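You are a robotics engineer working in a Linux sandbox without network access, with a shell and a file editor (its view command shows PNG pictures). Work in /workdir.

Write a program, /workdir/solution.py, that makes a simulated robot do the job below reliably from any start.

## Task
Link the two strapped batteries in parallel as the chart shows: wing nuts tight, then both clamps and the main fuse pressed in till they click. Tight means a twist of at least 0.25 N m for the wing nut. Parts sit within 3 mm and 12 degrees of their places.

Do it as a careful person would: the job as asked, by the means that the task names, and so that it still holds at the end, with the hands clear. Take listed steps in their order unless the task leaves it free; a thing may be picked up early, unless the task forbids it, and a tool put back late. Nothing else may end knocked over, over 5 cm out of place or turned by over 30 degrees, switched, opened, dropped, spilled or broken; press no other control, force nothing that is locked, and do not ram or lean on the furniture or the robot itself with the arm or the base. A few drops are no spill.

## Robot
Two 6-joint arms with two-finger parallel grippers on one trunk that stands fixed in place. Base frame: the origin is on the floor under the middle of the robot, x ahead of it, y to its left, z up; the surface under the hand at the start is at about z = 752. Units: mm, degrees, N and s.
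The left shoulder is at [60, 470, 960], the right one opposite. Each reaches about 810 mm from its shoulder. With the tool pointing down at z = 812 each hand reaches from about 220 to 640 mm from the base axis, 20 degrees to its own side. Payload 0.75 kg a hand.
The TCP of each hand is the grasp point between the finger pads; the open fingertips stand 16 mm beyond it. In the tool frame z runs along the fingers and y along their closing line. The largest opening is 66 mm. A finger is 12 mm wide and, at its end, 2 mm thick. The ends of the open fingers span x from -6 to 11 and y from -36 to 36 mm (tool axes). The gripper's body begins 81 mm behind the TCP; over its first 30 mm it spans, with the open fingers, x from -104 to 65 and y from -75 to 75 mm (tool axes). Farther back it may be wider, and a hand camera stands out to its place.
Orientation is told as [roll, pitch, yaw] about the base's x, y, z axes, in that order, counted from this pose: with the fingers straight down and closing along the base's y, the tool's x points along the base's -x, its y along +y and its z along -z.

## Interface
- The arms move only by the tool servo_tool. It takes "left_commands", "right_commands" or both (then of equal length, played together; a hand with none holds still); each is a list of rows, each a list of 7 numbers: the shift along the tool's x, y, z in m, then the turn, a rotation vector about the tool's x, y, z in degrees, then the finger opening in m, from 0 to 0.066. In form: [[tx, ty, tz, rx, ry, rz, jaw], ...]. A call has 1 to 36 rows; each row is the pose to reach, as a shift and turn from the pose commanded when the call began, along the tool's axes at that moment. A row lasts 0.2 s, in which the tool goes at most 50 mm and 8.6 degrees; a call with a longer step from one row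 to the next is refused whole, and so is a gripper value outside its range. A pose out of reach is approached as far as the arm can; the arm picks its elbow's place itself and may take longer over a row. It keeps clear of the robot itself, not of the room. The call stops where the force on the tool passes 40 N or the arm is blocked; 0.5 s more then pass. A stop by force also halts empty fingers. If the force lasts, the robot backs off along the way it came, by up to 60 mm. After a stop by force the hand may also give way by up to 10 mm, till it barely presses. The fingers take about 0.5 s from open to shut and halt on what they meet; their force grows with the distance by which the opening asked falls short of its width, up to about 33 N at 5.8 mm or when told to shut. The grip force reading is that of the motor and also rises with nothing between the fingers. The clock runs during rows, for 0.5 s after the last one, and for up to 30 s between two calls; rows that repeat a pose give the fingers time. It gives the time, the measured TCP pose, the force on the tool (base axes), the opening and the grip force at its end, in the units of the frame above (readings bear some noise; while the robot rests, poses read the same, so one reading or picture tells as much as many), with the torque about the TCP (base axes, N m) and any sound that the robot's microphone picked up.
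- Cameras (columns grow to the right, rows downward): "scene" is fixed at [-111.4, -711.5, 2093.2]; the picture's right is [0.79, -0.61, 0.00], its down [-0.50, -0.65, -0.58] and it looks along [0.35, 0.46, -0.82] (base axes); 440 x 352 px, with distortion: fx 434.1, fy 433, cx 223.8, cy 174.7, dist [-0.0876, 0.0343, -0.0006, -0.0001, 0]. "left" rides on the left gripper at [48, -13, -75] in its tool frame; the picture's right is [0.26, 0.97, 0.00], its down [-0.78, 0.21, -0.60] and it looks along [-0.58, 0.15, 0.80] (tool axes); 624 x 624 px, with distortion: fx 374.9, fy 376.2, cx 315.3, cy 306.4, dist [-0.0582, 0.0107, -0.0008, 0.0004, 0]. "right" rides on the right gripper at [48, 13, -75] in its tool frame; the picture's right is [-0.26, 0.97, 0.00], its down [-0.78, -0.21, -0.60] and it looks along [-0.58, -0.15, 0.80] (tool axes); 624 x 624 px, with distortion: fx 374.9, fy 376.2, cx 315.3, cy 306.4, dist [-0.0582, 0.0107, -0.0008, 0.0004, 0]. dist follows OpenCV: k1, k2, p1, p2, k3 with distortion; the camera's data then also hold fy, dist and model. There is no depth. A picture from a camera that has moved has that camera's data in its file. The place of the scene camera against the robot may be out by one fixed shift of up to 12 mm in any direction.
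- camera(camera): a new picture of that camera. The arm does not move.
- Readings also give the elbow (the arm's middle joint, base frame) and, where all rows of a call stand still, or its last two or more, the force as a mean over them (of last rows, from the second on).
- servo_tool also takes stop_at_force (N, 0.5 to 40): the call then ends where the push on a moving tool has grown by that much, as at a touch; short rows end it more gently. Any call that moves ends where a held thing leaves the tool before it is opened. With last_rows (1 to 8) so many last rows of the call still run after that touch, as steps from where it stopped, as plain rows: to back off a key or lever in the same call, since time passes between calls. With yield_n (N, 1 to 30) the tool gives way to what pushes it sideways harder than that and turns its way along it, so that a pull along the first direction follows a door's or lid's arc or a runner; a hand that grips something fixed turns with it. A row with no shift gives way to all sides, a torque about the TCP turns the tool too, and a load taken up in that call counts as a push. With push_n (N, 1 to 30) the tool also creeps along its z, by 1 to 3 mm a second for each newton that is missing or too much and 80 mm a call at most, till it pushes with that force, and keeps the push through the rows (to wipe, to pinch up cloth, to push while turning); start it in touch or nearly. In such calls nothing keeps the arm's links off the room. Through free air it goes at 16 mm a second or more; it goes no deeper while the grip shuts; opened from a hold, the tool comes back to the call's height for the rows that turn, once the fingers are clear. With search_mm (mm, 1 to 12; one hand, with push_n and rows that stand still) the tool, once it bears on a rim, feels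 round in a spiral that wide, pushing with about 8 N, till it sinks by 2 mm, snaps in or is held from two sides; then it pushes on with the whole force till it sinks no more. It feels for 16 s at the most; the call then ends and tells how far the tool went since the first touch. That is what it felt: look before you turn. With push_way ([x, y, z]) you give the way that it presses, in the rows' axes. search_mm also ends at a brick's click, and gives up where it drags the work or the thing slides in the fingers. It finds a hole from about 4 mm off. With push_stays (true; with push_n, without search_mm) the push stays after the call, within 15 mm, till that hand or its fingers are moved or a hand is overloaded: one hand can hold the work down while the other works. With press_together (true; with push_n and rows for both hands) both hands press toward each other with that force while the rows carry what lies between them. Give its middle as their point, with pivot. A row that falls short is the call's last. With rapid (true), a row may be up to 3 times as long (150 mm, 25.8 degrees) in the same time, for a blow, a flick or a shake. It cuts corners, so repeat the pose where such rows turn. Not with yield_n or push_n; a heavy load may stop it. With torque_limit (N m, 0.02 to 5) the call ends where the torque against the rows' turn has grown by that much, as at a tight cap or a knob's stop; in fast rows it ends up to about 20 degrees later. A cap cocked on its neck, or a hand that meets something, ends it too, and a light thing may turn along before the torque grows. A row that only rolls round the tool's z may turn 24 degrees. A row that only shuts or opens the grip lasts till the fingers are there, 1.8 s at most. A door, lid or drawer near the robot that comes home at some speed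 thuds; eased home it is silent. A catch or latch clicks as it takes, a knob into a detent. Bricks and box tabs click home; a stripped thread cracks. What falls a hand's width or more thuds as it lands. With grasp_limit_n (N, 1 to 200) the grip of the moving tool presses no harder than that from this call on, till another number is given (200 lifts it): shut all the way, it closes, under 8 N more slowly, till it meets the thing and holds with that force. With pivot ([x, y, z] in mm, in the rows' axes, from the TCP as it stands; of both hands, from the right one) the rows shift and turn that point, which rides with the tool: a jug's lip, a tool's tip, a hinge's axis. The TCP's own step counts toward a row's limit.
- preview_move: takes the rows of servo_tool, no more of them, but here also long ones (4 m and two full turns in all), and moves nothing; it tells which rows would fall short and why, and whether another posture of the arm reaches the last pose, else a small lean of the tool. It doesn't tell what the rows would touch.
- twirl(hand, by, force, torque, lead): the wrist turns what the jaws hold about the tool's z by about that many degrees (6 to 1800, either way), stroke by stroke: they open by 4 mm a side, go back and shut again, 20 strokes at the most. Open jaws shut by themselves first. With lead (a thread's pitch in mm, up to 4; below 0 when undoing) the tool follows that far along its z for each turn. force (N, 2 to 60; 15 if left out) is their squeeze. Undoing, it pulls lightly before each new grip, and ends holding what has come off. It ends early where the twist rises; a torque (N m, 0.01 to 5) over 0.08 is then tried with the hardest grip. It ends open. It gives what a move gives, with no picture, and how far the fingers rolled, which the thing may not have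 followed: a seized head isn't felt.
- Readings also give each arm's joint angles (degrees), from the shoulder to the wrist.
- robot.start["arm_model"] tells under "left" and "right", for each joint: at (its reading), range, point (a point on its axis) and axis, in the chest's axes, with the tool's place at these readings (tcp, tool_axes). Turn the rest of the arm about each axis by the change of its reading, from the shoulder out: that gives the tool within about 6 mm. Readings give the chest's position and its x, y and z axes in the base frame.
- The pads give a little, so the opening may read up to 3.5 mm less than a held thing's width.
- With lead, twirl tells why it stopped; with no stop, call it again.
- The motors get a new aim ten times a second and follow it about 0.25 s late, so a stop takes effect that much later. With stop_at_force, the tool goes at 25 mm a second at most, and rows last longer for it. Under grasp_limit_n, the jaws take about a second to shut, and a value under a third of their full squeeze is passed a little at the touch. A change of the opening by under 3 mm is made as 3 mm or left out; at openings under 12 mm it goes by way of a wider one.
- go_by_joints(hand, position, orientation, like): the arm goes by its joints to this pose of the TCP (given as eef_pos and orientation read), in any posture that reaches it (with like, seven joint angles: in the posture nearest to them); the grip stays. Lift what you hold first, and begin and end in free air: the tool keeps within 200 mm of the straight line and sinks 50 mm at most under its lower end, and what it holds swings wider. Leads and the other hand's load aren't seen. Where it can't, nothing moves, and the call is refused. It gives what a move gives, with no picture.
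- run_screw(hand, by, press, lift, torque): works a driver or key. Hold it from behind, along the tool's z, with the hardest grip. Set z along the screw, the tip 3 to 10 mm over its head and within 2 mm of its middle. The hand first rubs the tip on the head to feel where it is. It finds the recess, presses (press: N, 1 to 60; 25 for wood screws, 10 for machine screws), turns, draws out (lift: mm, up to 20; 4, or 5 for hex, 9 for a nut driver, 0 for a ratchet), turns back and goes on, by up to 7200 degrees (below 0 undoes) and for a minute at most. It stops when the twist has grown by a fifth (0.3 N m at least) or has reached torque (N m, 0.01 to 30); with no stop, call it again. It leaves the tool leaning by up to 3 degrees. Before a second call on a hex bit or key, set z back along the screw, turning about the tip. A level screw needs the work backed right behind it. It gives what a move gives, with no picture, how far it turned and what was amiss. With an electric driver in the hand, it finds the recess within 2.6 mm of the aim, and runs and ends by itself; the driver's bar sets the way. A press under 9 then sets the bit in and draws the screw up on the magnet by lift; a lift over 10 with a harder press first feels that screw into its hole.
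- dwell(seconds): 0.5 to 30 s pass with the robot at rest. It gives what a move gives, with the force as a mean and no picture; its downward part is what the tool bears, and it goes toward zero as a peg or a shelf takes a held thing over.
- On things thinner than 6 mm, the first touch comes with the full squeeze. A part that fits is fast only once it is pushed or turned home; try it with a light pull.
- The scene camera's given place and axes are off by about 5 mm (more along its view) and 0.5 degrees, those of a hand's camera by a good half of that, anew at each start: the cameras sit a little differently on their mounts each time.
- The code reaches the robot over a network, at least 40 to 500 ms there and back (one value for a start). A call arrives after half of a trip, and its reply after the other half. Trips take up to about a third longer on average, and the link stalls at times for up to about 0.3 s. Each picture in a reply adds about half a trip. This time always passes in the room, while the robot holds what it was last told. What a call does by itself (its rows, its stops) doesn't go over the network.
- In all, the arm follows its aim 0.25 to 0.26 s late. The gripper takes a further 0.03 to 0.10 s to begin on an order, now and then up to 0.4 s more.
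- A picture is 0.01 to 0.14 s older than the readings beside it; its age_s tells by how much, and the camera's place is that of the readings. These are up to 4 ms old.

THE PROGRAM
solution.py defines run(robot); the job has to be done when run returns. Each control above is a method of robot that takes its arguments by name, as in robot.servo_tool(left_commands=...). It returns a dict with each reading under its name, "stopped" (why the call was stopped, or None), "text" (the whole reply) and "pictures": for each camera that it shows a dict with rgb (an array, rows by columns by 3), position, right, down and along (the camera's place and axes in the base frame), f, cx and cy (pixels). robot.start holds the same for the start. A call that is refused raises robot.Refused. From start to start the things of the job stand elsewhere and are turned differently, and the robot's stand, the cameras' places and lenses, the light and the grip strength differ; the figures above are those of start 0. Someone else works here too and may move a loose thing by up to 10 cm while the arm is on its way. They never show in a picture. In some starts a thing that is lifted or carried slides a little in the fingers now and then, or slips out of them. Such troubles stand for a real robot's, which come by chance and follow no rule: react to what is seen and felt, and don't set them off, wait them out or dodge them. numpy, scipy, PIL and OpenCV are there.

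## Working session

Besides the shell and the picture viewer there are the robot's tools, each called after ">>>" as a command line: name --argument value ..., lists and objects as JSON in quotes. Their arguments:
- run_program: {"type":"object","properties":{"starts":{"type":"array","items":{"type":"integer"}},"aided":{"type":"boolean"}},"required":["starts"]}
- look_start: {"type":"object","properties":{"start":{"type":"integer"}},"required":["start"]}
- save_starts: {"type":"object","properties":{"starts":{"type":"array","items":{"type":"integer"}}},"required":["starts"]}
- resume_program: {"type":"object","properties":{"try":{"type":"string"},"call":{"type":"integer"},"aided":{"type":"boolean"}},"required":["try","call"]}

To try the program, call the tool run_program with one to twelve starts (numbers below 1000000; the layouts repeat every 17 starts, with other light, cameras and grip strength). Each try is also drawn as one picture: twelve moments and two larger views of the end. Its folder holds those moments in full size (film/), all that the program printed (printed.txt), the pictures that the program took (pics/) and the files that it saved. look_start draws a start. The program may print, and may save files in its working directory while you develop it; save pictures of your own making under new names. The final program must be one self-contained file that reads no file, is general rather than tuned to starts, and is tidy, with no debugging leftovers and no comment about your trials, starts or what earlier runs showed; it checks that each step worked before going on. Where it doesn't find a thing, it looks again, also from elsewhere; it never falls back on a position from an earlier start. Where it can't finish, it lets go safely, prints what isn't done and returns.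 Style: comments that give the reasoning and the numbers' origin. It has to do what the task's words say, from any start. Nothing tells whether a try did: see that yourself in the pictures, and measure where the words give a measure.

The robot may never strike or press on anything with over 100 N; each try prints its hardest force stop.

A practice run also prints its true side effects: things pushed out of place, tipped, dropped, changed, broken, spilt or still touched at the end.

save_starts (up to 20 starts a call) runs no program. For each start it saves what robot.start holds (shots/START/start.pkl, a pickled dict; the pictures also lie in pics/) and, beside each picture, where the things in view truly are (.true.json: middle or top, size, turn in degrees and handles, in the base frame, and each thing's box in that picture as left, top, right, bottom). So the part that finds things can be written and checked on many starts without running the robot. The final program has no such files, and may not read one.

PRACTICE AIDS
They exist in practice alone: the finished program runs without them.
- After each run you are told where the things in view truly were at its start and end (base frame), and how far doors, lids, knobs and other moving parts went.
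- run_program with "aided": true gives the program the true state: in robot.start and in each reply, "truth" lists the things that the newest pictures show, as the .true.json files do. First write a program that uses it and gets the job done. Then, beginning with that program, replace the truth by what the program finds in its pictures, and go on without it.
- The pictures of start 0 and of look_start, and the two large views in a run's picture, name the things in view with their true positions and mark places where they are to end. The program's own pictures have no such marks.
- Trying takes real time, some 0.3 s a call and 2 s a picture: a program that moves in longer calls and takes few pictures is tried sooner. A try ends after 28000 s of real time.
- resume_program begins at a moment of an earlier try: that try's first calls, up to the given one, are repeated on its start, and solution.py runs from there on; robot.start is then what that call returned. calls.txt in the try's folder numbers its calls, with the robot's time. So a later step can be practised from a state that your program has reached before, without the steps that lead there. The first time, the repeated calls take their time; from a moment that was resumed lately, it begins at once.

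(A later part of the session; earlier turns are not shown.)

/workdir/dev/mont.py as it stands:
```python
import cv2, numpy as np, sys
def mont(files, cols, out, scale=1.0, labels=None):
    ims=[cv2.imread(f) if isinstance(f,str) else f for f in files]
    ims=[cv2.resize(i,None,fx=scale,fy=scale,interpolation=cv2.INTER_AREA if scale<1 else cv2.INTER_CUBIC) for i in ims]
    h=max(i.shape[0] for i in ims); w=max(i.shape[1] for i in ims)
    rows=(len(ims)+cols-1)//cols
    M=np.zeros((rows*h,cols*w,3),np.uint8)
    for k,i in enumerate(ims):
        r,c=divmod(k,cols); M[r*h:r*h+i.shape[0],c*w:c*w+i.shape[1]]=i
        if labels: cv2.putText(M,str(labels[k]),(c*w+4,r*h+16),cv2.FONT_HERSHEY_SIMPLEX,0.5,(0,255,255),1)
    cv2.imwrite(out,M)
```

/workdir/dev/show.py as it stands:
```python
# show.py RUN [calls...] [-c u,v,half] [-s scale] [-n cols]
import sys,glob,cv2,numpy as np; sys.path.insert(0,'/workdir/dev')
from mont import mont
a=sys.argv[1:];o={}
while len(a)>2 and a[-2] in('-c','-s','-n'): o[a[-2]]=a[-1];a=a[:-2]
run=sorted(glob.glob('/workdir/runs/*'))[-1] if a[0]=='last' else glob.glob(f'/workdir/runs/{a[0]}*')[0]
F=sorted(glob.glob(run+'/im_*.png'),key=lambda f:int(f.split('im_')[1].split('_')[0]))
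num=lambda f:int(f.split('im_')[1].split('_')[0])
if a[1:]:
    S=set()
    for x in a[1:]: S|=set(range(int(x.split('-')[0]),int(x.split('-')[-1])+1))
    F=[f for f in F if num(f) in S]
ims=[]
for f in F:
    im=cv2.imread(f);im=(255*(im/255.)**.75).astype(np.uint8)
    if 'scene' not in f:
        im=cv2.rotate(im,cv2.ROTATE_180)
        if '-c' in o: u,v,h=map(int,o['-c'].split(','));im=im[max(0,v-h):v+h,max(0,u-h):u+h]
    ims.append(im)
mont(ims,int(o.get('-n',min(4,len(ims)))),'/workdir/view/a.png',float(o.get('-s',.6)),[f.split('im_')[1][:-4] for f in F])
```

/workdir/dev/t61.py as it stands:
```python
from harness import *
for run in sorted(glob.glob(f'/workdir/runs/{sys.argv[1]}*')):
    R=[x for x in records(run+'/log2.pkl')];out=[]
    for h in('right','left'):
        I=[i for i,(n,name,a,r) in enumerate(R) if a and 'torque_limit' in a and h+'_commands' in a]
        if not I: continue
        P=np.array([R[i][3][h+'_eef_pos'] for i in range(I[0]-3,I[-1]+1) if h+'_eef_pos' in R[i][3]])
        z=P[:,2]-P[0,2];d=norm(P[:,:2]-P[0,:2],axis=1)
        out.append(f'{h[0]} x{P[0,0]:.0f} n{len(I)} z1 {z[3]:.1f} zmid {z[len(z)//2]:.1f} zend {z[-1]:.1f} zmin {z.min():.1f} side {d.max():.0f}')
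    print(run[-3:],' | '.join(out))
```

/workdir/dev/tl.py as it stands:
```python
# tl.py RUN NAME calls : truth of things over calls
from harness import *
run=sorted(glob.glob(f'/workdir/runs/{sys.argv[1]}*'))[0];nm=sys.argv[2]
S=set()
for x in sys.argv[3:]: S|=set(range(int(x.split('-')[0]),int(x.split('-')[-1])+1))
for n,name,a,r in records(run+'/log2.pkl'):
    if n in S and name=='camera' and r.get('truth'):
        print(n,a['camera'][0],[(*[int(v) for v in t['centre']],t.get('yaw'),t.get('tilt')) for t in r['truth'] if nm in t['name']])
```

>>> run_program --starts '[212,213,214,215,216,217,218,219,220,221,222,223]' --aided true

```text
start 212: the program ran to its end; ended at 1783 s after 1035 calls; force stops 0; side effects: none; picture: runs/057_start212/film.png
truly, at the start (base frame, mm): red ring lug middle [321.0, -178.0, 746.0], turned -128.0 degrees; red ring lug middle [294.0, -339.0, 746.0], turned 108.0 degrees; black ring lug middle [321.0, 599.0, 746.0], turned -68.0 degrees; black ring lug middle [305.0, 437.0, 746.0], turned 56.0 degrees; wing nut middle [492.0, -154.0, 751.0], turned -34.0 degrees; wing nut middle [350.0, -274.0, 751.0], turned 39.0 degrees; red push-on clamp middle [652.0, -398.0, 752.0], turned -178.0 degrees; wing nut middle [392.0, 384.0, 751.0], turned -20.0 degrees; wing nut middle [455.0, 451.0, 751.0], turned 27.0 degrees; black push-on clamp middle [643.0, 611.0, 752.0], turned 6.0 degrees; main fuse middle [626.0, 544.0, 759.0], turned -6.0 degrees; red link middle [282.0, -254.0, 745.0]; black link middle [339.0, 516.0, 745.0]
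truly, at the end (base frame, mm): red ring lug middle [326.0, 202.0, 929.0], turned -117.0 degrees; red ring lug middle [326.0, 38.0, 929.0], turned 118.0 degrees; black ring lug middle [614.0, 201.0, 929.0], turned -63.0 degrees; black ring lug middle [614.0, 37.0, 929.0], turned 62.0 degrees; wing nut middle [335.0, 20.0, 937.0], turned -57.0 degrees; wing nut middle [605.0, 20.0, 937.0], turned -62.0 degrees; red push-on clamp middle [395.0, 6.0, 935.0], turned -89.0 degrees; wing nut middle [605.0, 220.0, 937.0], turned 38.0 degrees; black push-on clamp middle [545.0, 234.0, 935.0], turned -92.0 degrees; main fuse middle [675.0, -194.0, 779.0], turned -90.0 degrees; red link middle [301.0, 120.0, 928.0]; red feed middle [467.0, -145.0, 816.0]; black feed middle [547.0, 388.0, 842.0]; black link middle [640.0, 119.0, 928.0]

start 213: the program ran to its end; ended at 1588 s after 924 calls; force stops 0; side effects: none; picture: runs/057_start213/film.png
truly, at the start (base frame, mm): red ring lug middle [283.0, -250.0, 746.0], turned -123.0 degrees; red ring lug middle [269.0, -413.0, 746.0], turned 113.0 degrees; black ring lug middle [273.0, 515.0, 746.0], turned -67.0 degrees; black ring lug middle [260.0, 352.0, 746.0], turned 57.0 degrees; wing nut middle [346.0, -251.0, 751.0], turned 5.0 degrees; wing nut middle [464.0, -189.0, 751.0], turned -18.0 degrees; red push-on clamp middle [607.0, -436.0, 752.0], turned -176.0 degrees; wing nut middle [371.0, 344.0, 751.0], turned 14.0 degrees; wing nut middle [419.0, 396.0, 751.0], turned -8.0 degrees; black push-on clamp middle [597.0, 587.0, 752.0], turned -3.0 degrees; main fuse middle [560.0, 477.0, 759.0], turned 4.0 degrees; red link middle [251.0, -329.0, 745.0]; black link middle [292.0, 431.0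, 745.0]
truly, at the end (base frame, mm): red ring lug middle [276.0, 152.0, 929.0], turned -117.0 degrees; red ring lug middle [276.0, -12.0, 929.0], turned 117.0 degrees; black ring lug middle [564.0, 151.0, 929.0], turned -62.0 degrees; black ring lug middle [564.0, -12.0, 929.0], turned 62.0 degrees; wing nut middle [555.0, -30.0, 937.0], turned -71.0 degrees; wing nut middle [285.0, -30.0, 937.0], turned -62.0 degrees; red push-on clamp middle [345.0, -44.0, 935.0], turned -90.0 degrees; wing nut middle [555.0, 170.0, 937.0], turned 21.0 degrees; wing nut middle [285.0, 170.0, 937.0], turned -178.0 degrees; black push-on clamp middle [495.0, 184.0, 935.0], turned -91.0 degrees; main fuse middle [625.0, -244.0, 779.0], turned -90.0 degrees; red link middle [251.0, 70.0, 928.0]; red feed middle [418.0, -196.0, 817.0]; black feed middle [496.0, 342.0, 841.0]; black link middle [589.0, 70.0, 928.0]

start 214: the program ran to its end; ended at 1880 s after 1031 calls; force stops 0; side effects: none; picture: runs/057_start214/film.png
truly, at the start (base frame, mm): red ring lug middle [366.0, -229.0, 746.0], turned -102.0 degrees; red ring lug middle [410.0, -386.0, 746.0], turned 133.0 degrees; black ring lug middle [319.0, 562.0, 746.0], turned -49.0 degrees; black ring lug middle [355.0, 402.0, 746.0], turned 75.0 degrees; wing nut middle [310.0, -131.0, 751.0], turned 24.0 degrees; wing nut middle [518.0, -154.0, 751.0], turned 48.0 degrees; red push-on clamp middle [666.0, -359.0, 752.0], turned -172.0 degrees; wing nut middle [453.0, 360.0, 751.0], turned 18.0 degrees; wing nut middle [426.0, 440.0, 751.0], turned -4.0 degrees; black push-on clamp middle [623.0, 625.0, 752.0], turned 3.0 degrees; main fuse middle [553.0, 396.0, 759.0], turned 15.0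 degrees; red link middle [363.0, -314.0, 745.0]
truly, at the end (base frame, mm): red ring lug middle [326.0, 202.0, 929.0], turned -117.0 degrees; red ring lug middle [326.0, 38.0, 929.0], turned 117.0 degrees; black ring lug middle [614.0, 201.0, 929.0], turned -62.0 degrees; black ring lug middle [614.0, 38.0, 929.0], turned 62.0 degrees; wing nut middle [605.0, 20.0, 937.0], turned -57.0 degrees; wing nut middle [335.0, 20.0, 937.0], turned -57.0 degrees; red push-on clamp middle [395.0, 6.0, 935.0], turned -90.0 degrees; wing nut middle [605.0, 220.0, 937.0], turned 40.0 degrees; black push-on clamp middle [545.0, 234.0, 935.0], turned -89.0 degrees; main fuse middle [675.0, -194.0, 779.0], turned 90.0 degrees; red link middle [301.0, 120.0, 928.0]; red feed middle [470.0, -148.0, 819.0]; black feed middle [541.0, 386.0, 840.0]; fuse rest middle [554.0, 393.0, 746.0], turned 13.0 degrees; black link middle [640.0, 119.0, 928.0]

start 215: the program ran to its end; ended at 1411 s after 1026 calls; force stops 0; side effects: none; picture: runs/057_start215/film.png
truly, at the start (base frame, mm): red ring lug middle [316.0, -365.0, 746.0], turned -113.0 degrees; red ring lug middle [331.0, -527.0, 746.0], turned 123.0 degrees; black ring lug middle [391.0, 412.0, 746.0], turned -86.0 degrees; black ring lug middle [326.0, 262.0, 746.0], turned 39.0 degrees; wing nut middle [436.0, -362.0, 751.0], turned -28.0 degrees; wing nut middle [532.0, -468.0, 751.0], turned 22.0 degrees; red push-on clamp middle [676.0, -544.0, 752.0], turned 174.0 degrees; wing nut middle [290.0, 196.0, 751.0], turned -27.0 degrees; wing nut middle [348.0, 169.0, 751.0], turned 45.0 degrees; black push-on clamp middle [619.0, 450.0, 752.0], turned 6.0 degrees; main fuse middle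 [608.0, 349.0, 759.0], turned 1.0 degrees; black link middle [382.0, 326.0, 745.0]; red link middle [298.0, -448.0, 745.0]
truly, at the end (base frame, mm): red ring lug middle [326.0, 2.0, 929.0], turned -117.0 degrees; red ring lug middle [327.0, -162.0, 929.0], turned 117.0 degrees; black ring lug middle [614.0, 2.0, 929.0], turned -62.0 degrees; black ring lug middle [614.0, -162.0, 929.0], turned 62.0 degrees; wing nut middle [335.0, -180.0, 937.0], turned 102.0 degrees; wing nut middle [605.0, -180.0, 937.0], turned -94.0 degrees; red push-on clamp middle [395.0, -194.0, 935.0], turned -88.0 degrees; wing nut middle [605.0, 20.0, 937.0], turned 34.0 degrees; wing nut middle [335.0, 20.0, 937.0], turned -26.0 degrees; black push-on clamp middle [545.0, 34.0, 935.0], turned -90.0 degrees; main fuse middle [675.0, -395.0, 779.0], turned -90.0 degrees; red link middle [301.0, -80.0, 928.0]; red feed middle [477.0, -351.0, 826.0]; black feed middle [541.0, 189.0, 840.0]; black link middle [639.0, -80.0, 928.0]

start 216: the program ran to its end; ended at 1420 s after 961 calls; force stops 1, the hardest at 40 N; side effects: none; picture: runs/057_start216/film.png
truly, at the start (base frame, mm): red ring lug middle [298.0, -245.0, 746.0], turned -109.0 degrees; red ring lug middle [324.0, -406.0, 746.0], turned 127.0 degrees; black ring lug middle [324.0, 440.0, 746.0], turned -58.0 degrees; black ring lug middle [336.0, 277.0, 746.0], turned 66.0 degrees; wing nut middle [529.0, -317.0, 751.0], turned 6.0 degrees; wing nut middle [490.0, -239.0, 751.0], turned -19.0 degrees; red push-on clamp middle [677.0, -481.0, 752.0], turned -175.0 degrees; wing nut middle [433.0, 329.0, 751.0], turned 26.0 degrees; wing nut middle [533.0, 439.0, 751.0], turned -20.0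 degrees; black push-on clamp middle [616.0, 487.0, 752.0], turned -2.0 degrees; main fuse middle [564.0, 285.0, 759.0], turned 5.0 degrees; black link middle [356.0, 360.0, 745.0]; red link middle [286.0, -330.0, 745.0]; fuse rest middle [564.0, 283.0, 746.0], turned 5.0 degrees
truly, at the end (base frame, mm): red ring lug middle [326.0, 102.0, 929.0], turned -117.0 degrees; red ring lug middle [326.0, -62.0, 929.0], turned 117.0 degrees; black ring lug middle [614.0, 102.0, 929.0], turned -63.0 degrees; black ring lug middle [614.0, -62.0, 929.0], turned 63.0 degrees; wing nut middle [605.0, -80.0, 937.0], turned -74.0 degrees; wing nut middle [335.0, -80.0, 937.0], turned -66.0 degrees; red push-on clamp middle [395.0, -94.0, 935.0], turned -89.0 degrees; wing nut middle [335.0, 120.0, 937.0], turned -172.0 degrees; wing nut middle [605.0, 120.0, 937.0], turned 30.0 degrees; black push-on clamp middle [545.0, 134.0, 935.0], turned -91.0 degrees; main fuse middle [675.0, -294.0, 779.0], turned 90.0 degrees; red link middle [301.0, 20.0, 928.0]; red feed middle [469.0, -248.0, 817.0]; black feed middle [541.0, 281.0, 841.0]; black link middle [639.0, 20.0, 928.0]; fuse rest middle [565.0, 283.0, 746.0], turned 5.0 degrees

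start 217: the program ran to its end; ended at 1557 s after 1001 calls; force stops 0; side effects: none; picture: runs/057_start217/film.png
truly, at the start (base frame, mm): red ring lug middle [296.0, -269.0, 746.0], turned -120.0 degrees; red ring lug middle [291.0, -432.0, 746.0], turned 116.0 degrees; black ring lug middle [362.0, 480.0, 746.0], turned -77.0 degrees; black ring lug middle [321.0, 322.0, 746.0], turned 47.0 degrees; wing nut middle [524.0, -259.0, 751.0], turned 31.0 degrees; wing nut middle [547.0, -357.0, 751.0], turned 3.0 degrees; red push-on clamp middle [646.0, -479.0, 752.0], turned -179.0 degrees; wing nut middle [390.0, 361.0, 751.0], turned -6.0 degrees; wing nut middle [466.0, 295.0, 751.0], turned -19.0 degrees; main fuse middle [656.0, 441.0, 759.0], turned 5.0 degrees; black link middle [367.0, 394.0, 745.0]; red link middle [268.0, -350.0, 745.0]
truly, at the end (base frame, mm): red ring lug middle [327.0, -62.0, 929.0], turned 117.0 degrees; black ring lug middle [614.0, 101.0, 929.0], turned -63.0 degrees; black ring lug middle [614.0, -62.0, 929.0], turned 62.0 degrees; wing nut middle [335.0, -80.0, 937.0], turned 116.0 degrees; wing nut middle [605.0, -80.0, 937.0], turned -72.0 degrees; red push-on clamp middle [395.0, -94.0, 935.0], turned -90.0 degrees; wing nut middle [605.0, 120.0, 937.0], turned 35.0 degrees; wing nut middle [335.0, 120.0, 937.0], turned -175.0 degrees; black push-on clamp middle [545.0, 134.0, 935.0], turned -91.0 degrees; main fuse middle [675.0, -294.0, 779.0], turned -90.0 degrees; red link middle [301.0, 20.0, 928.0]; red feed middle [469.0, -247.0, 819.0]; black feed middle [547.0, 294.0, 842.0]; black link middle [640.0, 19.0, 928.0]

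start 218: the program ran to its end; ended at 1815 s after 1187 calls; force stops 0; side effects: none; picture: runs/057_start218/film.png
truly, at the start (base frame, mm): red ring lug middle [332.0, -189.0, 746.0], turned -106.0 degrees; red ring lug middle [366.0, -349.0, 746.0], turned 130.0 degrees; black ring lug middle [311.0, 579.0, 746.0], turned -52.0 degrees; black ring lug middle [340.0, 418.0, 746.0], turned 72.0 degrees; wing nut middle [389.0, -151.0, 751.0], turned 22.0 degrees; wing nut middle [450.0, -172.0, 751.0], turned 13.0 degrees; red push-on clamp middle [686.0, -364.0, 752.0], turned 174.0 degrees; wing nut middle [480.0, 425.0, 751.0], turned 22.0 degrees; wing nut middle [423.0, 476.0, 751.0], turned -5.0 degrees; black push-on clamp middle [606.0, 629.0, 752.0], turned -6.0 degrees; black link middle [351.0, 503.0, 745.0]
truly, at the end (base frame, mm): red ring lug middle [326.0, 38.0, 929.0], turned 117.0 degrees; black ring lug middle [614.0, 201.0, 929.0], turned -63.0 degrees; black ring lug middle [614.0, 38.0, 929.0], turned 63.0 degrees; wing nut middle [605.0, 20.0, 937.0], turned -64.0 degrees; wing nut middle [335.0, 20.0, 937.0], turned -58.0 degrees; red push-on clamp middle [395.0, 6.0, 935.0], turned -89.0 degrees; wing nut middle [335.0, 220.0, 937.0], turned -154.0 degrees; wing nut middle [605.0, 220.0, 937.0], turned -140.0 degrees; black push-on clamp middle [545.0, 234.0, 935.0], turned -89.0 degrees; main fuse middle [675.0, -194.0, 779.0], turned -90.0 degrees; red link middle [301.0, 120.0, 928.0]; red feed middle [476.0, -153.0, 826.0]; black feed middle [536.0, 381.0, 839.0]; black link middle [639.0, 120.0, 928.0]

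start 219: the program ran to its end; ended at 1579 s after 985 calls; force stops 0; side effects: none; picture: runs/057_start219/film.png
truly, at the start (base frame, mm): red ring lug middle [384.0, -225.0, 746.0], turned -115.0 degrees; red ring lug middle [393.0, -388.0, 746.0], turned 121.0 degrees; black ring lug middle [349.0, 504.0, 746.0], turned -43.0 degrees; black ring lug middle [403.0, 350.0, 746.0], turned 81.0 degrees; wing nut middle [491.0, -220.0, 751.0], turned -6.0 degrees; wing nut middle [481.0, -293.0, 751.0], turned 47.0 degrees; red push-on clamp middle [723.0, -402.0, 752.0], turned -174.0 degrees; wing nut middle [603.0, 326.0, 751.0], turned 10.0 degrees; wing nut middle [480.0, 374.0, 751.0], turned 47.0 degrees; black push-on clamp middle [697.0, 591.0, 752.0], turned 5.0 degrees; main fuse middle [654.0, 485.0, 759.0], turned -31.0 degrees; black link middle [400.0, 436.0, 745.0]; red link middle [363.0, -308.0, 745.0]
truly, at the end (base frame, mm): red ring lug middle [376.0, 152.0, 929.0], turned -117.0 degrees; red ring lug middle [377.0, -12.0, 929.0], turned 117.0 degrees; black ring lug middle [664.0, 152.0, 929.0], turned -63.0 degrees; black ring lug middle [664.0, -12.0, 929.0], turned 62.0 degrees; wing nut middle [385.0, -30.0, 937.0], turned 109.0 degrees; wing nut middle [655.0, -30.0, 937.0], turned -72.0 degrees; red push-on clamp middle [445.0, -44.0, 935.0], turned -91.0 degrees; wing nut middle [655.0, 170.0, 937.0], turned 38.0 degrees; black push-on clamp middle [595.0, 184.0, 935.0], turned -92.0 degrees; main fuse middle [725.0, -244.0, 779.0], turned -90.0 degrees; red link middle [351.0, 70.0, 928.0]; red feed middle [521.0, -198.0, 820.0]; black feed middle [597.0, 342.0, 841.0]; black link middle [689.0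, 70.0, 928.0]

start 220: the program ran to its end; ended at 1639 s after 1005 calls; force stops 0; side effects: none; picture: runs/057_start220/film.png
truly, at the start (base frame, mm): red ring lug middle [290.0, -340.0, 746.0], turned -120.0 degrees; red ring lug middle [284.0, -503.0, 746.0], turned 115.0 degrees; black ring lug middle [337.0, 461.0, 746.0], turned -77.0 degrees; black ring lug middle [294.0, 304.0, 746.0], turned 47.0 degrees; wing nut middle [379.0, -304.0, 751.0], turned -31.0 degrees; wing nut middle [295.0, -418.0, 751.0], turned 30.0 degrees; red push-on clamp middle [621.0, -500.0, 752.0], turned 180.0 degrees; wing nut middle [428.0, 278.0, 751.0], turned -14.0 degrees; wing nut middle [397.0, 334.0, 751.0], turned -5.0 degrees; black push-on clamp middle [553.0, 475.0, 752.0], turned -4.0 degrees; main fuse middle [588.0, 402.0, 759.0], turned 28.0 degrees; black link middle [340.0, 375.0, 745.0]
truly, at the end (base frame, mm): red ring lug middle [276.0, 52.0, 929.0], turned -117.0 degrees; red ring lug middle [277.0, -112.0, 929.0], turned 117.0 degrees; black ring lug middle [564.0, 52.0, 929.0], turned -63.0 degrees; black ring lug middle [564.0, -112.0, 929.0], turned 62.0 degrees; wing nut middle [285.0, -130.0, 937.0], turned 112.0 degrees; wing nut middle [555.0, -130.0, 937.0], turned 52.0 degrees; red push-on clamp middle [345.0, -144.0, 935.0], turned -88.0 degrees; wing nut middle [285.0, 70.0, 937.0], turned -175.0 degrees; wing nut middle [555.0, 70.0, 937.0], turned 24.0 degrees; black push-on clamp middle [496.0, 84.0, 935.0], turned -96.0 degrees; main fuse middle [625.0, -344.0, 780.0], turned 90.0 degrees; red link middle [251.0, -30.0, 928.0]; red feed middle [424.0, -300.0, 823.0]; black feed middle [492.0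, 234.0, 841.0]; black link middle [590.0, -30.0, 928.0]

start 221: the program ran to its end; ended at 1561 s after 994 calls; force stops 0; side effects: none; picture: runs/057_start221/film.png
truly, at the start (base frame, mm): red ring lug middle [266.0, -259.0, 746.0], turned -95.0 degrees; red ring lug middle [331.0, -409.0, 746.0], turned 141.0 degrees; black ring lug middle [315.0, 541.0, 746.0], turned -69.0 degrees; black ring lug middle [296.0, 379.0, 746.0], turned 55.0 degrees; wing nut middle [365.0, -215.0, 751.0], turned -33.0 degrees; wing nut middle [363.0, -319.0, 751.0], turned 14.0 degrees; red push-on clamp middle [630.0, -429.0, 752.0], turned 174.0 degrees; wing nut middle [411.0, 356.0, 751.0], turned -22.0 degrees; wing nut middle [363.0, 401.0, 751.0], turned 5.0 degrees; black push-on clamp middle [607.0, 566.0, 752.0], turned 5.0 degrees; main fuse middle [583.0, 501.0, 759.0], turned -3.0 degrees; black link middle [331.0, 457.0, 745.0]; red link middle [275.0, -344.0, 745.0]
truly, at the end (base frame, mm): red ring lug middle [276.0, 152.0, 929.0], turned -117.0 degrees; red ring lug middle [276.0, -12.0, 929.0], turned 117.0 degrees; black ring lug middle [564.0, 151.0, 929.0], turned -63.0 degrees; black ring lug middle [564.0, -12.0, 929.0], turned 62.0 degrees; wing nut middle [285.0, -30.0, 937.0], turned -56.0 degrees; wing nut middle [555.0, -30.0, 937.0], turned -65.0 degrees; red push-on clamp middle [345.0, -44.0, 935.0], turned -90.0 degrees; wing nut middle [285.0, 170.0, 937.0], turned -180.0 degrees; wing nut middle [555.0, 170.0, 937.0], turned 40.0 degrees; black push-on clamp middle [495.0, 184.0, 935.0], turned -91.0 degrees; main fuse middle [625.0, -244.0, 779.0], turned -90.0 degrees; red link middle [251.0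, 70.0, 928.0]; red feed middle [423.0, -200.0, 821.0]; black feed middle [497.0, 341.0, 842.0]; black link middle [590.0, 69.0, 928.0]

start 222: the program ran to its end; ended at 1344 s after 948 calls; force stops 1, the hardest at 40 N; side effects: none; picture: runs/057_start222/film.png
truly, at the start (base frame, mm): red ring lug middle [307.0, -295.0, 746.0], turned -101.0 degrees; red ring lug middle [355.0, -451.0, 746.0], turned 135.0 degrees; black ring lug middle [295.0, 517.0, 746.0], turned -57.0 degrees; black ring lug middle [308.0, 354.0, 746.0], turned 67.0 degrees; wing nut middle [542.0, -240.0, 751.0], turned 9.0 degrees; wing nut middle [415.0, -371.0, 751.0], turned 12.0 degrees; red push-on clamp middle [643.0, -512.0, 752.0], turned -173.0 degrees; wing nut middle [437.0, 287.0, 751.0], turned -30.0 degrees; wing nut middle [450.0, 444.0, 751.0], turned -20.0 degrees; black push-on clamp middle [637.0, 517.0, 752.0], turned 5.0 degrees; main fuse middle [636.0, 436.0, 759.0], turned 1.0 degrees; black link middle [327.0, 438.0, 745.0]
truly, at the end (base frame, mm): red ring lug middle [327.0, -62.0, 929.0], turned 117.0 degrees; black ring lug middle [614.0, 102.0, 929.0], turned -63.0 degrees; black ring lug middle [614.0, -62.0, 929.0], turned 62.0 degrees; wing nut middle [335.0, -80.0, 937.0], turned -93.0 degrees; wing nut middle [605.0, -80.0, 937.0], turned -72.0 degrees; red push-on clamp middle [395.0, -94.0, 935.0], turned -90.0 degrees; wing nut middle [605.0, 120.0, 937.0], turned -138.0 degrees; black push-on clamp middle [545.0, 134.0, 935.0], turned -91.0 degrees; main fuse middle [675.0, -294.0, 779.0], turned -90.0 degrees; red link middle [301.0, 20.0, 928.0]; red feed middle [465.0, -244.0, 815.0]; black feed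 middle [545.0, 288.0, 842.0]; black link middle [639.0, 20.0, 928.0]

start 223: the program ran to its end; ended at 1372 s after 574 calls; force stops 0; side effects: none; picture: runs/057_start223/film.png
truly, at the start (base frame, mm): red ring lug middle [364.0, -407.0, 746.0], turned -104.0 degrees; red ring lug middle [404.0, -566.0, 746.0], turned 132.0 degrees; black ring lug middle [324.0, 412.0, 746.0], turned -53.0 degrees; black ring lug middle [350.0, 251.0, 746.0], turned 71.0 degrees; wing nut middle [431.0, -415.0, 751.0], turned 30.0 degrees; wing nut middle [289.0, -345.0, 751.0], turned 38.0 degrees; red push-on clamp middle [634.0, -577.0, 752.0], turned -180.0 degrees; wing nut middle [482.0, 190.0, 751.0], turned -2.0 degrees; wing nut middle [409.0, 189.0, 751.0], turned -13.0 degrees; black push-on clamp middle [620.0, 457.0, 752.0], turned -8.0 degrees; main fuse middle [568.0, 318.0, 759.0], turned -5.0 degrees; black link middle [362.0, 336.0, 745.0]
truly, at the end (base frame, mm): red ring lug middle [612.0, 0.0, 932.0], turned -76.0 degrees; red ring lug middle [712.0, -121.0, 888.0], turned 158.0 degrees; black ring lug middle [672.0, -261.0, 751.0], turned 107.0 degrees; wing nut middle [431.0, -415.0, 751.0], turned 30.0 degrees; wing nut middle [289.0, -345.0, 751.0], turned 38.0 degrees; red push-on clamp middle [634.0, -577.0, 752.0], turned -180.0 degrees; wing nut middle [482.0, 190.0, 751.0], turned -2.0 degrees; wing nut middle [409.0, 189.0, 751.0], turned -13.0 degrees; black push-on clamp middle [620.0, 457.0, 752.0], turned -8.0 degrees; main fuse middle [568.0, 318.0, 759.0], turned -5.0 degrees; red feed middle [519.0, -477.0, 745.0]; black feed middle [537.0, 342.0, 745.0]; fuse rest middle [567.0, 316.0, 746.0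], turned -5.0 degrees
```

```bash
cd /workdir; grep -h "Trouble\|Not done\|All done" runs/057_start*/out.txt | cut -c1-160; grep -n -v "^\[[0-9]* t[0-9]*\] \. " runs/057_start223/out.txt | cut -c1-210 | sed -n 8,120p
```

```text
[1035 t1783] All done.
[924 t1588] All done.
[1031 t1879] All done.
[1026 t1411] All done.
[961 t1420] All done.
[1001 t1557] All done.
[932 t1435] Trouble with the red clamp: the right arm fell short of a pose.
[993 t1526] Trouble with the red clamp: the right arm fell short of a pose.
[1187 t1815] All done.
[985 t1579] All done.
[1005 t1638] All done.
[994 t1561] All done.
[948 t1344] All done.
[199 t329] Trouble with the black link: a black lug is not on its stud.
[340 t671] Trouble with the black link: the black lug was not picked up.
[420 t922] Trouble with the black link: the black lug was not picked up.
[500 t1152] Trouble with the black link: the black lug was not picked up.
[571 t1359] Trouble with the black link: the black lug was not picked up.
[574 t1372] Not done: the black link; the nut on the right - stud; the nut on the right + stud; the nut on the left - stud; the nut on the left + stud; the red 
8:[51 t83] == the red link
9:[54 t86] scan red lug [(0.57, array([ 407., -577.,  741.])), (0.52, array([ 358., -383.,  740.])), (0.32, array([ 568., -570.,  740.]))]
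10:[57 t97] again red lug 0.59 70 [ 2.1 -2.5 -0.  -0.3  0.  -2.4]
11:[60 t100] take 0.63 74.74 [ 0.27 -0.29  0.76 -0.13 -0.12  0.04]
12:[61 t103] at grasp [-0.61  0.46  0.   -0.04 -0.12 -0.17] [ -14.5   25.4  120.9   -0.9   33.8 -149.1] [0.4 0.6 5.3]
13:[71 t120] held 0.62 55 [-0.06 -0.08 -0.23  0.44 -7.38 -1.7 ] 10.9
14:[75 t126] held 0.71 57 [ 0.06 -0.02 -0.08 -0.78  7.56  1.62] 10.9
15:[75 t126] ring [-2.5   0.47 24.31] [-7.31 -1.75 -1.72] [ 54.3  15.2  89.7  -6.1  76.5 -54.2] 466.87
16:[82 t136] ring [-0.65 -0.52  7.69] [-0.44  1.12  0.13] [ 50.9  12.6  95.9   0.2  68.2 -61. ] 445.0
17:[89 t151] second 4.3 (0.8443025688488692, 100.47200569301543, array([32.63, -3.34,  0.41,  3.34, -0.74, -9.16]))
18:[93 t157] take 0.71 84.02 [-0.09 -0.76 -0.54  0.79 -0.39 -0.27]
19:[96 t162] at grasp [ 1.06 -0.94  1.03 -0.34 -0.51 -0.26] [ 54.7  39.5  54.4  13.5  79.  -67.7] [-0.9 -0.1  0.6]
20:[100 t166] held 0.75 59 [-0.24  1.52 -2.57 -0.06  2.78 -0.08] 10.9
21:[103 t169] ring [-1.11 -0.26 20.76] [0.24 0.34 0.13] [ 56.3  30.9  65.8  15.8  72.1 -58. ] 538.62
22:[110 t179] near 0.59 38 [1.97 1.41 1.3 ]
23:[110 t179] ring [ 0.01 -0.04  5.92] [ 0.07  0.08 -0.13] [ 56.1  31.2  68.2  16.3  69.2 -59.3] 532.59
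24:[116 t188] ring on 0.78 83.2 [0.56 0.65 2.89] 0.0
25:[120 t198] ring on 0.7 78.05 [1.11 0.21 1.43] 0.0
26:[121 t202] == the black link
27:[124 t205] scan black lug [(0.74, array([299., 428., 740.])), (0.69, array([330., 231., 743.])), (0.64, array([639., 163., 744.]))]
28:[127 t214] again black lug 0.74 87 [ 3.6 -0.2  0.4 -0.2  0.1  0.2]
29:[130 t218] take 0.66 77.04 [ 0.06  0.06  0.1  -0.19 -0.16  0.04]
30:[133 t222] at grasp [ 0.22  0.49  2.57 -1.69  4.68 -3.87] [ -22.5   28.3  146.6   82.9   45.1 -146.1] [-3.2 -0.1 11.6]
31:[137 t227] held 0.77 59 [-2.32 -2.9  -1.79 10.23  0.6  -7.84] 10.9
32:[147 t245] ring [ 0.83  3.02 22.26] [ -0.05 -14.35  -0.04] [ 35.1  48.1  47.1  32.   37.2 -51.7] 576.46
33:[154 t254] near 0.63 24 [0.41 1.67 2.42]
34:[154 t254] ring [ 1.21 -2.32 10.72] [ -0.44 -15.28  -0.46] [ 35.5  48.5  48.7  33.   34.6 -53.3] 573.5
35:[161 t265] near 0.65 24 [0.25 1.7  2.28]
36:[161 t265] ring [ 0.9  -1.55 10.94] [ -0.25 -14.99  -0.31] [ 35.6  48.3  48.9  32.4  34.6 -52.4] 573.43
37:[168 t278] second 4.3 (0.2914229598138502, 34.38790925803432, array([  0.42,  -0.64,  -0.87,   2.77,  -1.65, -12.74]))
38:[171 t285] second 20 (0.5558952086215427, 65.59563461734204, array([-60.4 ,  24.91,  -1.67,  -1.  ,   0.21, -23.22]))
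39:[175 t293] take 0.57 67.11 [ 0.39  0.2  -0.34 -0.19  0.12 -0.06]
40:[178 t298] at grasp [ 0.4  -0.24  0.2  -0.64 -0.13 -0.33] [34.2 30.8 74.1 -0.6 42.5 -6.5] [-0.1 -0.2 -0.8]
41:[182 t302] held 0.75 72 [-2.03  1.33  0.1   1.93 -0.15  4.83] 12.9
42:[185 t306] ring [-2.07 -3.74 20.45] [-0.18 -0.07 -0.35] [ 24.5  42.4  49.2  17.5  64.  -47.9] 571.47
43:[192 t316] ring [-0.61  0.56  9.15] [-0.08 -0.18  0.51] [ 24.7  43.6  49.3  18.4  62.7 -49. ] 571.34
44:[194 t318]   < servo_tool heard: thud
45:[198 t324] ring on 0.3 34.89 [-1.08 -0.55 -0.45] 0.81
46:[199 t329] Trouble with the black link: a black lug is not on its stud.
47:[199 t329] == the black link
48:[202 t334] ring on 0.35 41.26 [-1.17  1.09 -0.64] 0.81
49:[206 t345] ring on 0.32 37.35 [-2.22 -0.83  1.04] 0.81
50:[210 t352] scan black lug [(0.59, array([634., 163., 745.])), (0.29, array([521., 252., 743.])), (0.19, array([507., 267., 745.]))]
51:[213 t358] scan black lug [(0.34, array([583., 470., 757.])), (0.32, array([690., 270., 753.])), (0.3, array([574., 321., 749.]))]
52:[216 t367] scan black lug [(0.42, array([673., 723., 738.])), (0.38, array([585., 310., 741.])), (0.24, array([511., 461., 744.]))]
53:[219 t377] scan black lug [(0.29, array([628., 235., 739.])), (0.23, array([696., 273., 749.])), (0.22, array([715., 270., 739.]))]
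54:[222 t384] scan black lug [(0.4, array([676., 225., 752.])), (0.29, array([677., 240., 750.])), (0.22, array([491., 438., 740.]))]
55:[225 t393] scan black lug [(0.35, array([627., 463., 760.])), (0.26, array([532., 246., 746.])), (0.21, array([570., 234., 741.]))]
56:[228 t403] scan black lug [(0.83, array([325.,  21., 922.])), (0.32, array([623., -16., 920.])), (0.25, array([405., -95., 922.]))]
57:[231 t411] again black lug 0.77 90 [ 0.3 -0.7  1.5  2.2 -3.3  0.6]
58:[234 t414] take 0.55 64.29 [-0.01 -1.42 -0.44  0.87 -1.33 -0.94]
59:[235 t417] at grasp [-0.87 -0.25  0.14 -0.18 -0.08  0.  ] [ 45.7  26.3  90.   57.6  54.2 -99.3] [ 1.4 -0.7  1.9]
60:[239 t421] held 0.77 64 [-0.31  0.06 -2.55 -1.77  1.95  2.88] 10.9
61:[249 t436] ring [ 2.15 -0.88 25.72] [-0.13 -5.82  0.25] [ 33.8  50.6  44.4  41.2  37.9 -53.5] 580.44
62:[256 t445] ring [ 0.46 -0.8   5.64] [-0.23 -5.24  0.12] [ 33.7  51.1  47.1  44.3  36.1 -56.9] 576.35
63:[263 t459] second 4.3 (0.3260635198565959, 38.475495343078315, array([ -1.1 ,  -1.9 ,   1.03,   0.43,  -0.55, -12.6 ]))
64:[266 t465] second 20 (0.3260635198565959, 38.475495343078315, array([ -1.1 ,  -1.9 ,   1.03,   0.43,  -0.55, -12.6 ]))
65:[269 t471] second -8 (0.34031221137049816, 40.49715315308928, array([60.75, 18.06, 15.89, -2.47,  0.19, 26.01]))
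66:[273 t483] ring on 0.47 55.26 [0.45 0.45 0.14] 0.64
67:[277 t491] scan black lug [(0.56, array([633., 163., 745.])), (0.48, array([587., 317., 738.])), (0.33, array([476., 409., 741.]))]
68:[280 t498] scan black lug [(0.42, array([591., 478., 745.])), (0.26, array([578., 224., 739.])), (0.23, array([530., 248., 742.]))]
69:[283 t507] scan black lug [(0.51, array([690., 736., 743.])), (0.48, array([632., 706., 756.])), (0.37, array([480., 312., 745.]))]
70:[286 t516] scan black lug [(0.29, array([716., 273., 738.])), (0.27, array([697., 271., 746.])), (0.25, array([511., 459., 740.]))]
71:[289 t524] scan black lug [(0.56, array([675., 225., 750.])), (0.32, array([618., 221., 741.])), (0.25, array([555., 448., 743.]))]
72:[292 t533] scan black lug [(0.45, array([599., 311., 741.])), (0.27, array([491., 437., 743.])), (0.25, array([482., 420., 745.]))]
73:[295 t544] scan black lug [(0.36, array([623., -95., 922.])), (0.24, array([ 403., -175.,  926.])), (0.23, array([613., -71., 925.]))]
74:[298 t553] scan black lug [(0.57, array([ 595., -180.,  922.])), (0.35, array([600.,  16., 922.])), (0.33, array([ 570., -175.,  921.]))]
75:[301 t558] scan black lug [(0.51, array([608.,  17., 920.])), (0.47, array([ 595., -179.,  922.])), (0.42, array([324.,  20., 921.]))]
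76:[304 t568] scan black lug [(0.37, array([284., -71., 926.])), (0.35, array([ 555., -200.,  922.])), (0.28, array([ 396., -197.,  922.]))]
77:[307 t579] again black lug 0.49 19 [-4.4 -7.2 -6.6  0.1  1.4  9. ]
78:[307 t579] askew 0.44 26 [15.5  9.7 -6.  -1.9  2.1  9.7]
79:[310 t587] again black lug 0.31 36 [ -2.  -15.    2.4   0.4  -0.8   8.3]
80:[310 t587] askew 0.31 36 [ -7.3 -14.4   8.3   2.1  -2.    6.8]
81:[313 t592] scan black lug [(0.56, array([634., 164., 745.])), (0.4, array([564., 525., 742.])), (0.23, array([499., 277., 745.]))]
82:[316 t599] scan black lug [(0.38, array([699., 268., 744.])), (0.31, array([609., 223., 741.])), (0.27, array([702., 205., 741.]))]
83:[319 t607] scan black lug [(0.42, array([667., 718., 742.])), (0.4, array([601., 662., 742.])), (0.35, array([595., 653., 741.]))]
84:[322 t617] scan black lug [(0.3, array([701., 270., 740.])), (0.25, array([695., 272., 748.])), (0.23, array([622., 447., 762.]))]
85:[325 t624] scan black lug [(0.57, array([676., 225., 748.])), (0.3, array([611., 223., 741.])), (0.22, array([555., 450., 742.]))]
86:[328 t633] scan black lug [(0.47, array([636., 468., 752.])), (0.32, array([585., 322., 745.])), (0.3, array([579., 227., 738.]))]
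87:[331 t643] scan black lug [(0.44, array([ 557., -205.,  920.])), (0.44, array([ 591., -175.,  922.])), (0.31, array([ 395., -204.,  921.]))]
88:[334 t652] scan black lug [(0.52, array([600.,  16., 922.])), (0.39, array([605.,  15., 920.])), (0.37, array([ 613., -160.,  932.]))]
89:[337 t662] scan black lug [(0.4, array([324.,  21., 921.])), (0.35, array([ 594., -177.,  919.])), (0.32, array([551.,  15., 921.]))]
90:[340 t671] scan black lug [(0.47, array([ 594., -177.,  922.])), (0.39, array([283., -67., 929.])), (0.38, array([283., -68., 929.]))]
91:[340 t671] Trouble with the black link: the black lug was not picked up.
92:[343 t686] == the black link
93:[346 t691] ring on 0.43 50.87 [-0.76  1.53  0.98] 0.67
94:[350 t701] ring on 0.33 39.24 [-2.07 -0.8   0.79] 0.81
95:[354 t709] scan black lug [(0.6, array([636., 164., 746.])), (0.47, array([587., 317., 738.])), (0.26, array([495., 442., 743.]))]
96:[357 t715] scan black lug [(0.43, array([575., 321., 749.])), (0.41, array([580., 467., 762.])), (0.38, array([702., 264., 741.]))]
97:[360 t726] scan black lug [(0.32, array([182., 354., 742.])), (0.24, array([664., 721., 743.])), (0.24, array([572., 315., 760.]))]
98:[363 t736] scan black lug [(0.36, array([567., 316., 762.])), (0.24, array([572., 472., 738.])), (0.23, array([484., 425., 741.]))]
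99:[366 t745] scan black lug [(0.46, array([690., 195., 741.])), (0.31, array([677., 240., 750.])), (0.19, array([494., 441., 742.]))]
100:[369 t754] scan black lug [(0.41, array([589., 225., 742.])), (0.22, array([505., 266., 745.])), (0.21, array([522., 253., 745.]))]
101:[372 t766] scan black lug [(0.51, array([ 557., -206.,  921.])), (0.44, array([625., -96., 921.])), (0.33, array([626., -90., 921.]))]
102:[375 t776] scan black lug [(0.38, array([600.,  19., 925.])), (0.37, array([ 615., -167.,  931.])), (0.3, array([620., -30., 918.]))]
103:[378 t785] scan black lug [(0.45, array([609.,  18., 921.])), (0.39, array([324.,  20., 920.])), (0.23, array([ 554., -206.,  921.]))]
104:[381 t795] scan black lug [(0.49, array([ 622., -143.,  918.])), (0.44, array([ 557., -151.,  942.])), (0.38, array([ 397., -198.,  921.]))]
105:[384 t809] again black lug 0.36 43 [-3.2 -9.5 -0.5  0.4 -0.6 11.9]
106:[384 t809] askew 0.47 54 [-10.3  -8.6   7.8   3.7  28.1   1.4]
107:[387 t815] scan black lug [(0.59, array([636., 162., 744.])), (0.41, array([480., 423., 742.])), (0.24, array([520., 254., 744.]))]
108:[390 t822] scan black lug [(0.52, array([588., 475., 749.])), (0.3, array([615., 223., 742.])), (0.28, array([599., 443., 740.]))]
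109:[393 t832] scan black lug [(0.7, array([643., 230., 740.])), (0.34, array([482., 306., 745.])), (0.34, array([479., 424., 744.]))]
110:[396 t839] scan black lug [(0.34, array([695., 272., 751.])), (0.31, array([691., 273., 757.])), (0.26, array([714., 276., 741.]))]
111:[399 t848] scan black lug [(0.56, array([676., 225., 749.])), (0.47, array([689., 195., 742.])), (0.34, array([566., 226., 740.]))]
112:[402 t858] scan black lug [(0.44, array([599., 225., 740.])), (0.29, array([505., 457., 739.])), (0.29, array([504., 267., 743.]))]
113:[405 t869] scan black lug [(0.52, array([ 595., -179.,  921.])), (0.31, array([ 396., -205.,  921.])), (0.28, array([396.,  13., 918.]))]
114:[408 t880] scan black lug [(0.5, array([606.,  15., 919.])), (0.4, array([601.,  18., 924.])), (0.27, array([ 624., -173.,  923.]))]
115:[411 t889] scan black lug [(0.45, array([607.,  18., 921.])), (0.43, array([324.,  20., 920.])), (0.41, array([ 551., -205.,  922.]))]
116:[414 t899] scan black lug [(0.43, array([ 559., -197.,  921.])), (0.41, array([ 596., -179.,  921.])), (0.32, array([282., -72., 926.]))]
117:[417 t913] again black lug 0.3 34 [  1.2 -12.4  -1.8   0.4  -0.1   8.4]
118:[417 t913] askew 0.33 38 [  4.8 -12.3  -9.5   5.4  -4.5   8.8]
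119:[420 t922] again black lug 0.35 41 [ 3.8  2.1 -1.5 -0.2 -0.7  2.2]
120:[420 t922] askew 0.33 38 [-17.1   0.6  14.6 -13.2  -2.   -3.1]
```

```bash
cd /workdir/dev && python t61.py 057; grep -H "seated" ../runs/057_start*/out.txt | sed 's/.*start//; s/.out.txt//' | cut -c1-130 | grep fuse; grep -H "stopped:\|force" ../runs/057_start{216,222}/out.txt | cut -c1-220 | head
```

```text
212 r x334 n13 z1 -0.6 zmid 4.3 zend 6.5 zmin -1.1 side 6 | l x335 n13 z1 -0.1 zmid 1.9 zend 3.2 zmin -0.2 side 4
213 r x287 n13 z1 0.4 zmid 1.5 zend 1.4 zmin -0.9 side 5 | l x287 n13 z1 0.1 zmid 1.6 zend 2.1 zmin 0.0 side 4
214 r x332 n13 z1 0.7 zmid 0.7 zend 3.7 zmin -0.5 side 5 | l x337 n13 z1 -0.3 zmid 1.2 zend 1.5 zmin -0.3 side 2
215 r x335 n13 z1 0.2 zmid 1.3 zend 2.2 zmin 0.0 side 3 | l x333 n13 z1 0.6 zmid 3.7 zend 3.0 zmin 0.0 side 3
216 r x339 n13 z1 0.2 zmid 2.1 zend 2.8 zmin 0.0 side 4 | l x336 n13 z1 0.0 zmid 0.3 zend 0.6 zmin -0.1 side 5
217 r x334 n13 z1 0.3 zmid 0.9 zend 1.1 zmin -1.0 side 5 | l x334 n13 z1 0.2 zmid 1.1 zend 1.5 zmin 0.0 side 4
218 r x333 n13 z1 0.3 zmid 0.0 zend 3.2 zmin -1.4 side 5 | l x342 n13 z1 0.1 zmid 0.5 zend 0.9 zmin -0.2 side 3
219 r x385 n13 z1 2.0 zmid 3.6 zend 3.5 zmin 0.0 side 3 | l x380 n13 z1 1.4 zmid 0.8 zend 1.8 zmin 0.0 side 5
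220 r x282 n13 z1 0.2 zmid 1.8 zend 2.3 zmin 0.0 side 4 | l x276 n13 z1 -1.4 zmid 0.4 zend 0.9 zmin -1.4 side 4
221 r x286 n13 z1 -0.1 zmid 1.7 zend 2.9 zmin -0.1 side 5 | l x279 n13 z1 0.7 zmid 1.9 zend 2.4 zmin 0.0 side 5
222 r x336 n13 z1 0.4 zmid 1.7 zend 2.4 zmin 0.0 side 5 | l x333 n13 z1 -0.9 zmid 0.7 zend 0.2 zmin -1.2 side 3
223 
212:[1032 t1774] seated fuse 0.65 [ 0.4   1.32  0.7  -0.32  0.   -0.32]
213:[921 t1579] seated fuse 0.81 [ 0.31  1.05  0.34 -0.78  0.   -0.53]
214:[1028 t1870] seated fuse 0.7 [ 0.27  0.67  0.64 -0.15  0.   -0.03]
215:[1023 t1404] seated fuse 0.75 [ 0.81  0.24  0.44 -0.62  0.   -0.16]
216:[958 t1412] seated fuse 0.71 [ 0.35  0.92  0.57 -0.54  0.   -0.55]
217:[998 t1549] seated fuse 0.81 [ 0.1   0.71  0.55 -0.26  0.    0.25]
218:[1184 t1806] seated fuse 0.68 [ 0.77  0.96  0.56 -0.34  0.   -0.37]
219:[982 t1571] seated fuse 0.71 [ 0.52  1.55  0.92 -0.08 -0.   -0.32]
220:[1002 t1630] seated fuse 0.81 [ 0.53  1.09  1.05 -0.34  0.   -0.03]
221:[991 t1553] seated fuse 0.79 [ 0.33  0.49  0.3  -0.33  0.   -0.01]
222:[945 t1336] seated fuse 0.81 [ 0.51  0.7   0.23 -0.67  0.   -0.5 ]
../runs/057_start216/out.txt:[353 t521]   < servo_tool stopped in row 6 (right hand): the force on the tool changed by as much as was asked; the commanded pose now lies on the row's line, as far along as the tool got
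../runs/057_start216/out.txt:[359 t529]   < servo_tool stopped in row 6 (right hand): the force on the tool changed by as much as was asked; the commanded pose now lies on the row's line, as far along as the tool got
../runs/057_start216/out.txt:[650 t966]   < servo_tool stopped in row 6 (left hand): the force on the tool changed by as much as was asked; the commanded pose now lies on the row's line, as far along as the tool got
../runs/057_start216/out.txt:[655 t974]   < servo_tool stopped in row 6 (left hand): the force on the tool changed by as much as was asked; the commanded pose now lies on the row's line, as far along as the tool got
../runs/057_start216/out.txt:[911 t1345]   < servo_tool stopped in row 3 (left hand): the force on the tool passed its limit at 40 N (the readings are from after the stop); the commanded pose is now the measured one
../runs/057_start222/out.txt:[338 t477]   < servo_tool stopped in row 6 (right hand): the force on the tool changed by as much as was asked; the commanded pose now lies on the row's line, as far along as the tool got
../runs/057_start222/out.txt:[343 t484]   < servo_tool stopped in row 5 (right hand): the force on the tool changed by as much as was asked; the commanded pose now lies on the row's line, as far along as the tool got
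../runs/057_start222/out.txt:[637 t908]   < servo_tool stopped in row 6 (left hand): the force on the tool changed by as much as was asked; the commanded pose now lies on the row's line, as far along as the tool got
../runs/057_start222/out.txt:[895 t1270]   < servo_tool stopped in row 4 (left hand): the force on the tool passed its limit at 40 N (the readings are from after the stop); the commanded pose is now the measured one
```

```bash
cd /workdir && python dev/show.py 057_start223 147 154 161 168 171 175 182 185 192 198 202 206 -s 0.5 -n 4; python dev/tl.py 057_start223 "black ring lug" 145-210 | cut -c1-200; grep -n "STUD_HEIGHT" src/p3*
```

```text
147 l [(610, 5, 953, -71.0, 15), (570, -143, 934, 39.0, 15)]
154 l [(609, 1, 942, -72.0, 16), (561, -143, 932, 34.0, 10)]
161 l [(609, 2, 942, -71.0, 15), (563, -144, 931, 33.0, 8)]
168 r [(628, 7, 928, -86.0, 5), (561, -142, 926, 38.0, 0)]
171 r [(628, 7, 928, -86.0, 5), (561, -142, 926, 38.0, 0)]
175 r [(628, 7, 928, -86.0, 5), (561, -142, 926, 38.0, 0)]
182 r [(638, 0, 930, -90.0, 8), (561, -143, 946, 34.0, 1)]
185 r [(635, 1, 931, -75.0, 9), (612, -166, 949, 62.0, 0)]
192 r [(635, 6, 928, -76.0, 3), (614, -161, 937, 62.0, 0)]
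198 r [(672, -261, 751, 107.0, 11), (704, -102, 750, -130.0, 10)]
202 l [(672, -261, 751, 107.0, 11), (704, -102, 750, -130.0, 10)]
206 r [(672, -261, 751, 107.0, 11), (704, -102, 750, -130.0, 10)]
210 l [(672, -261, 751, 107.0, 11), (704, -102, 750, -130.0, 10)]
8:STUD_HEIGHT, POST_HEIGHT = 13.0, 17.0
```

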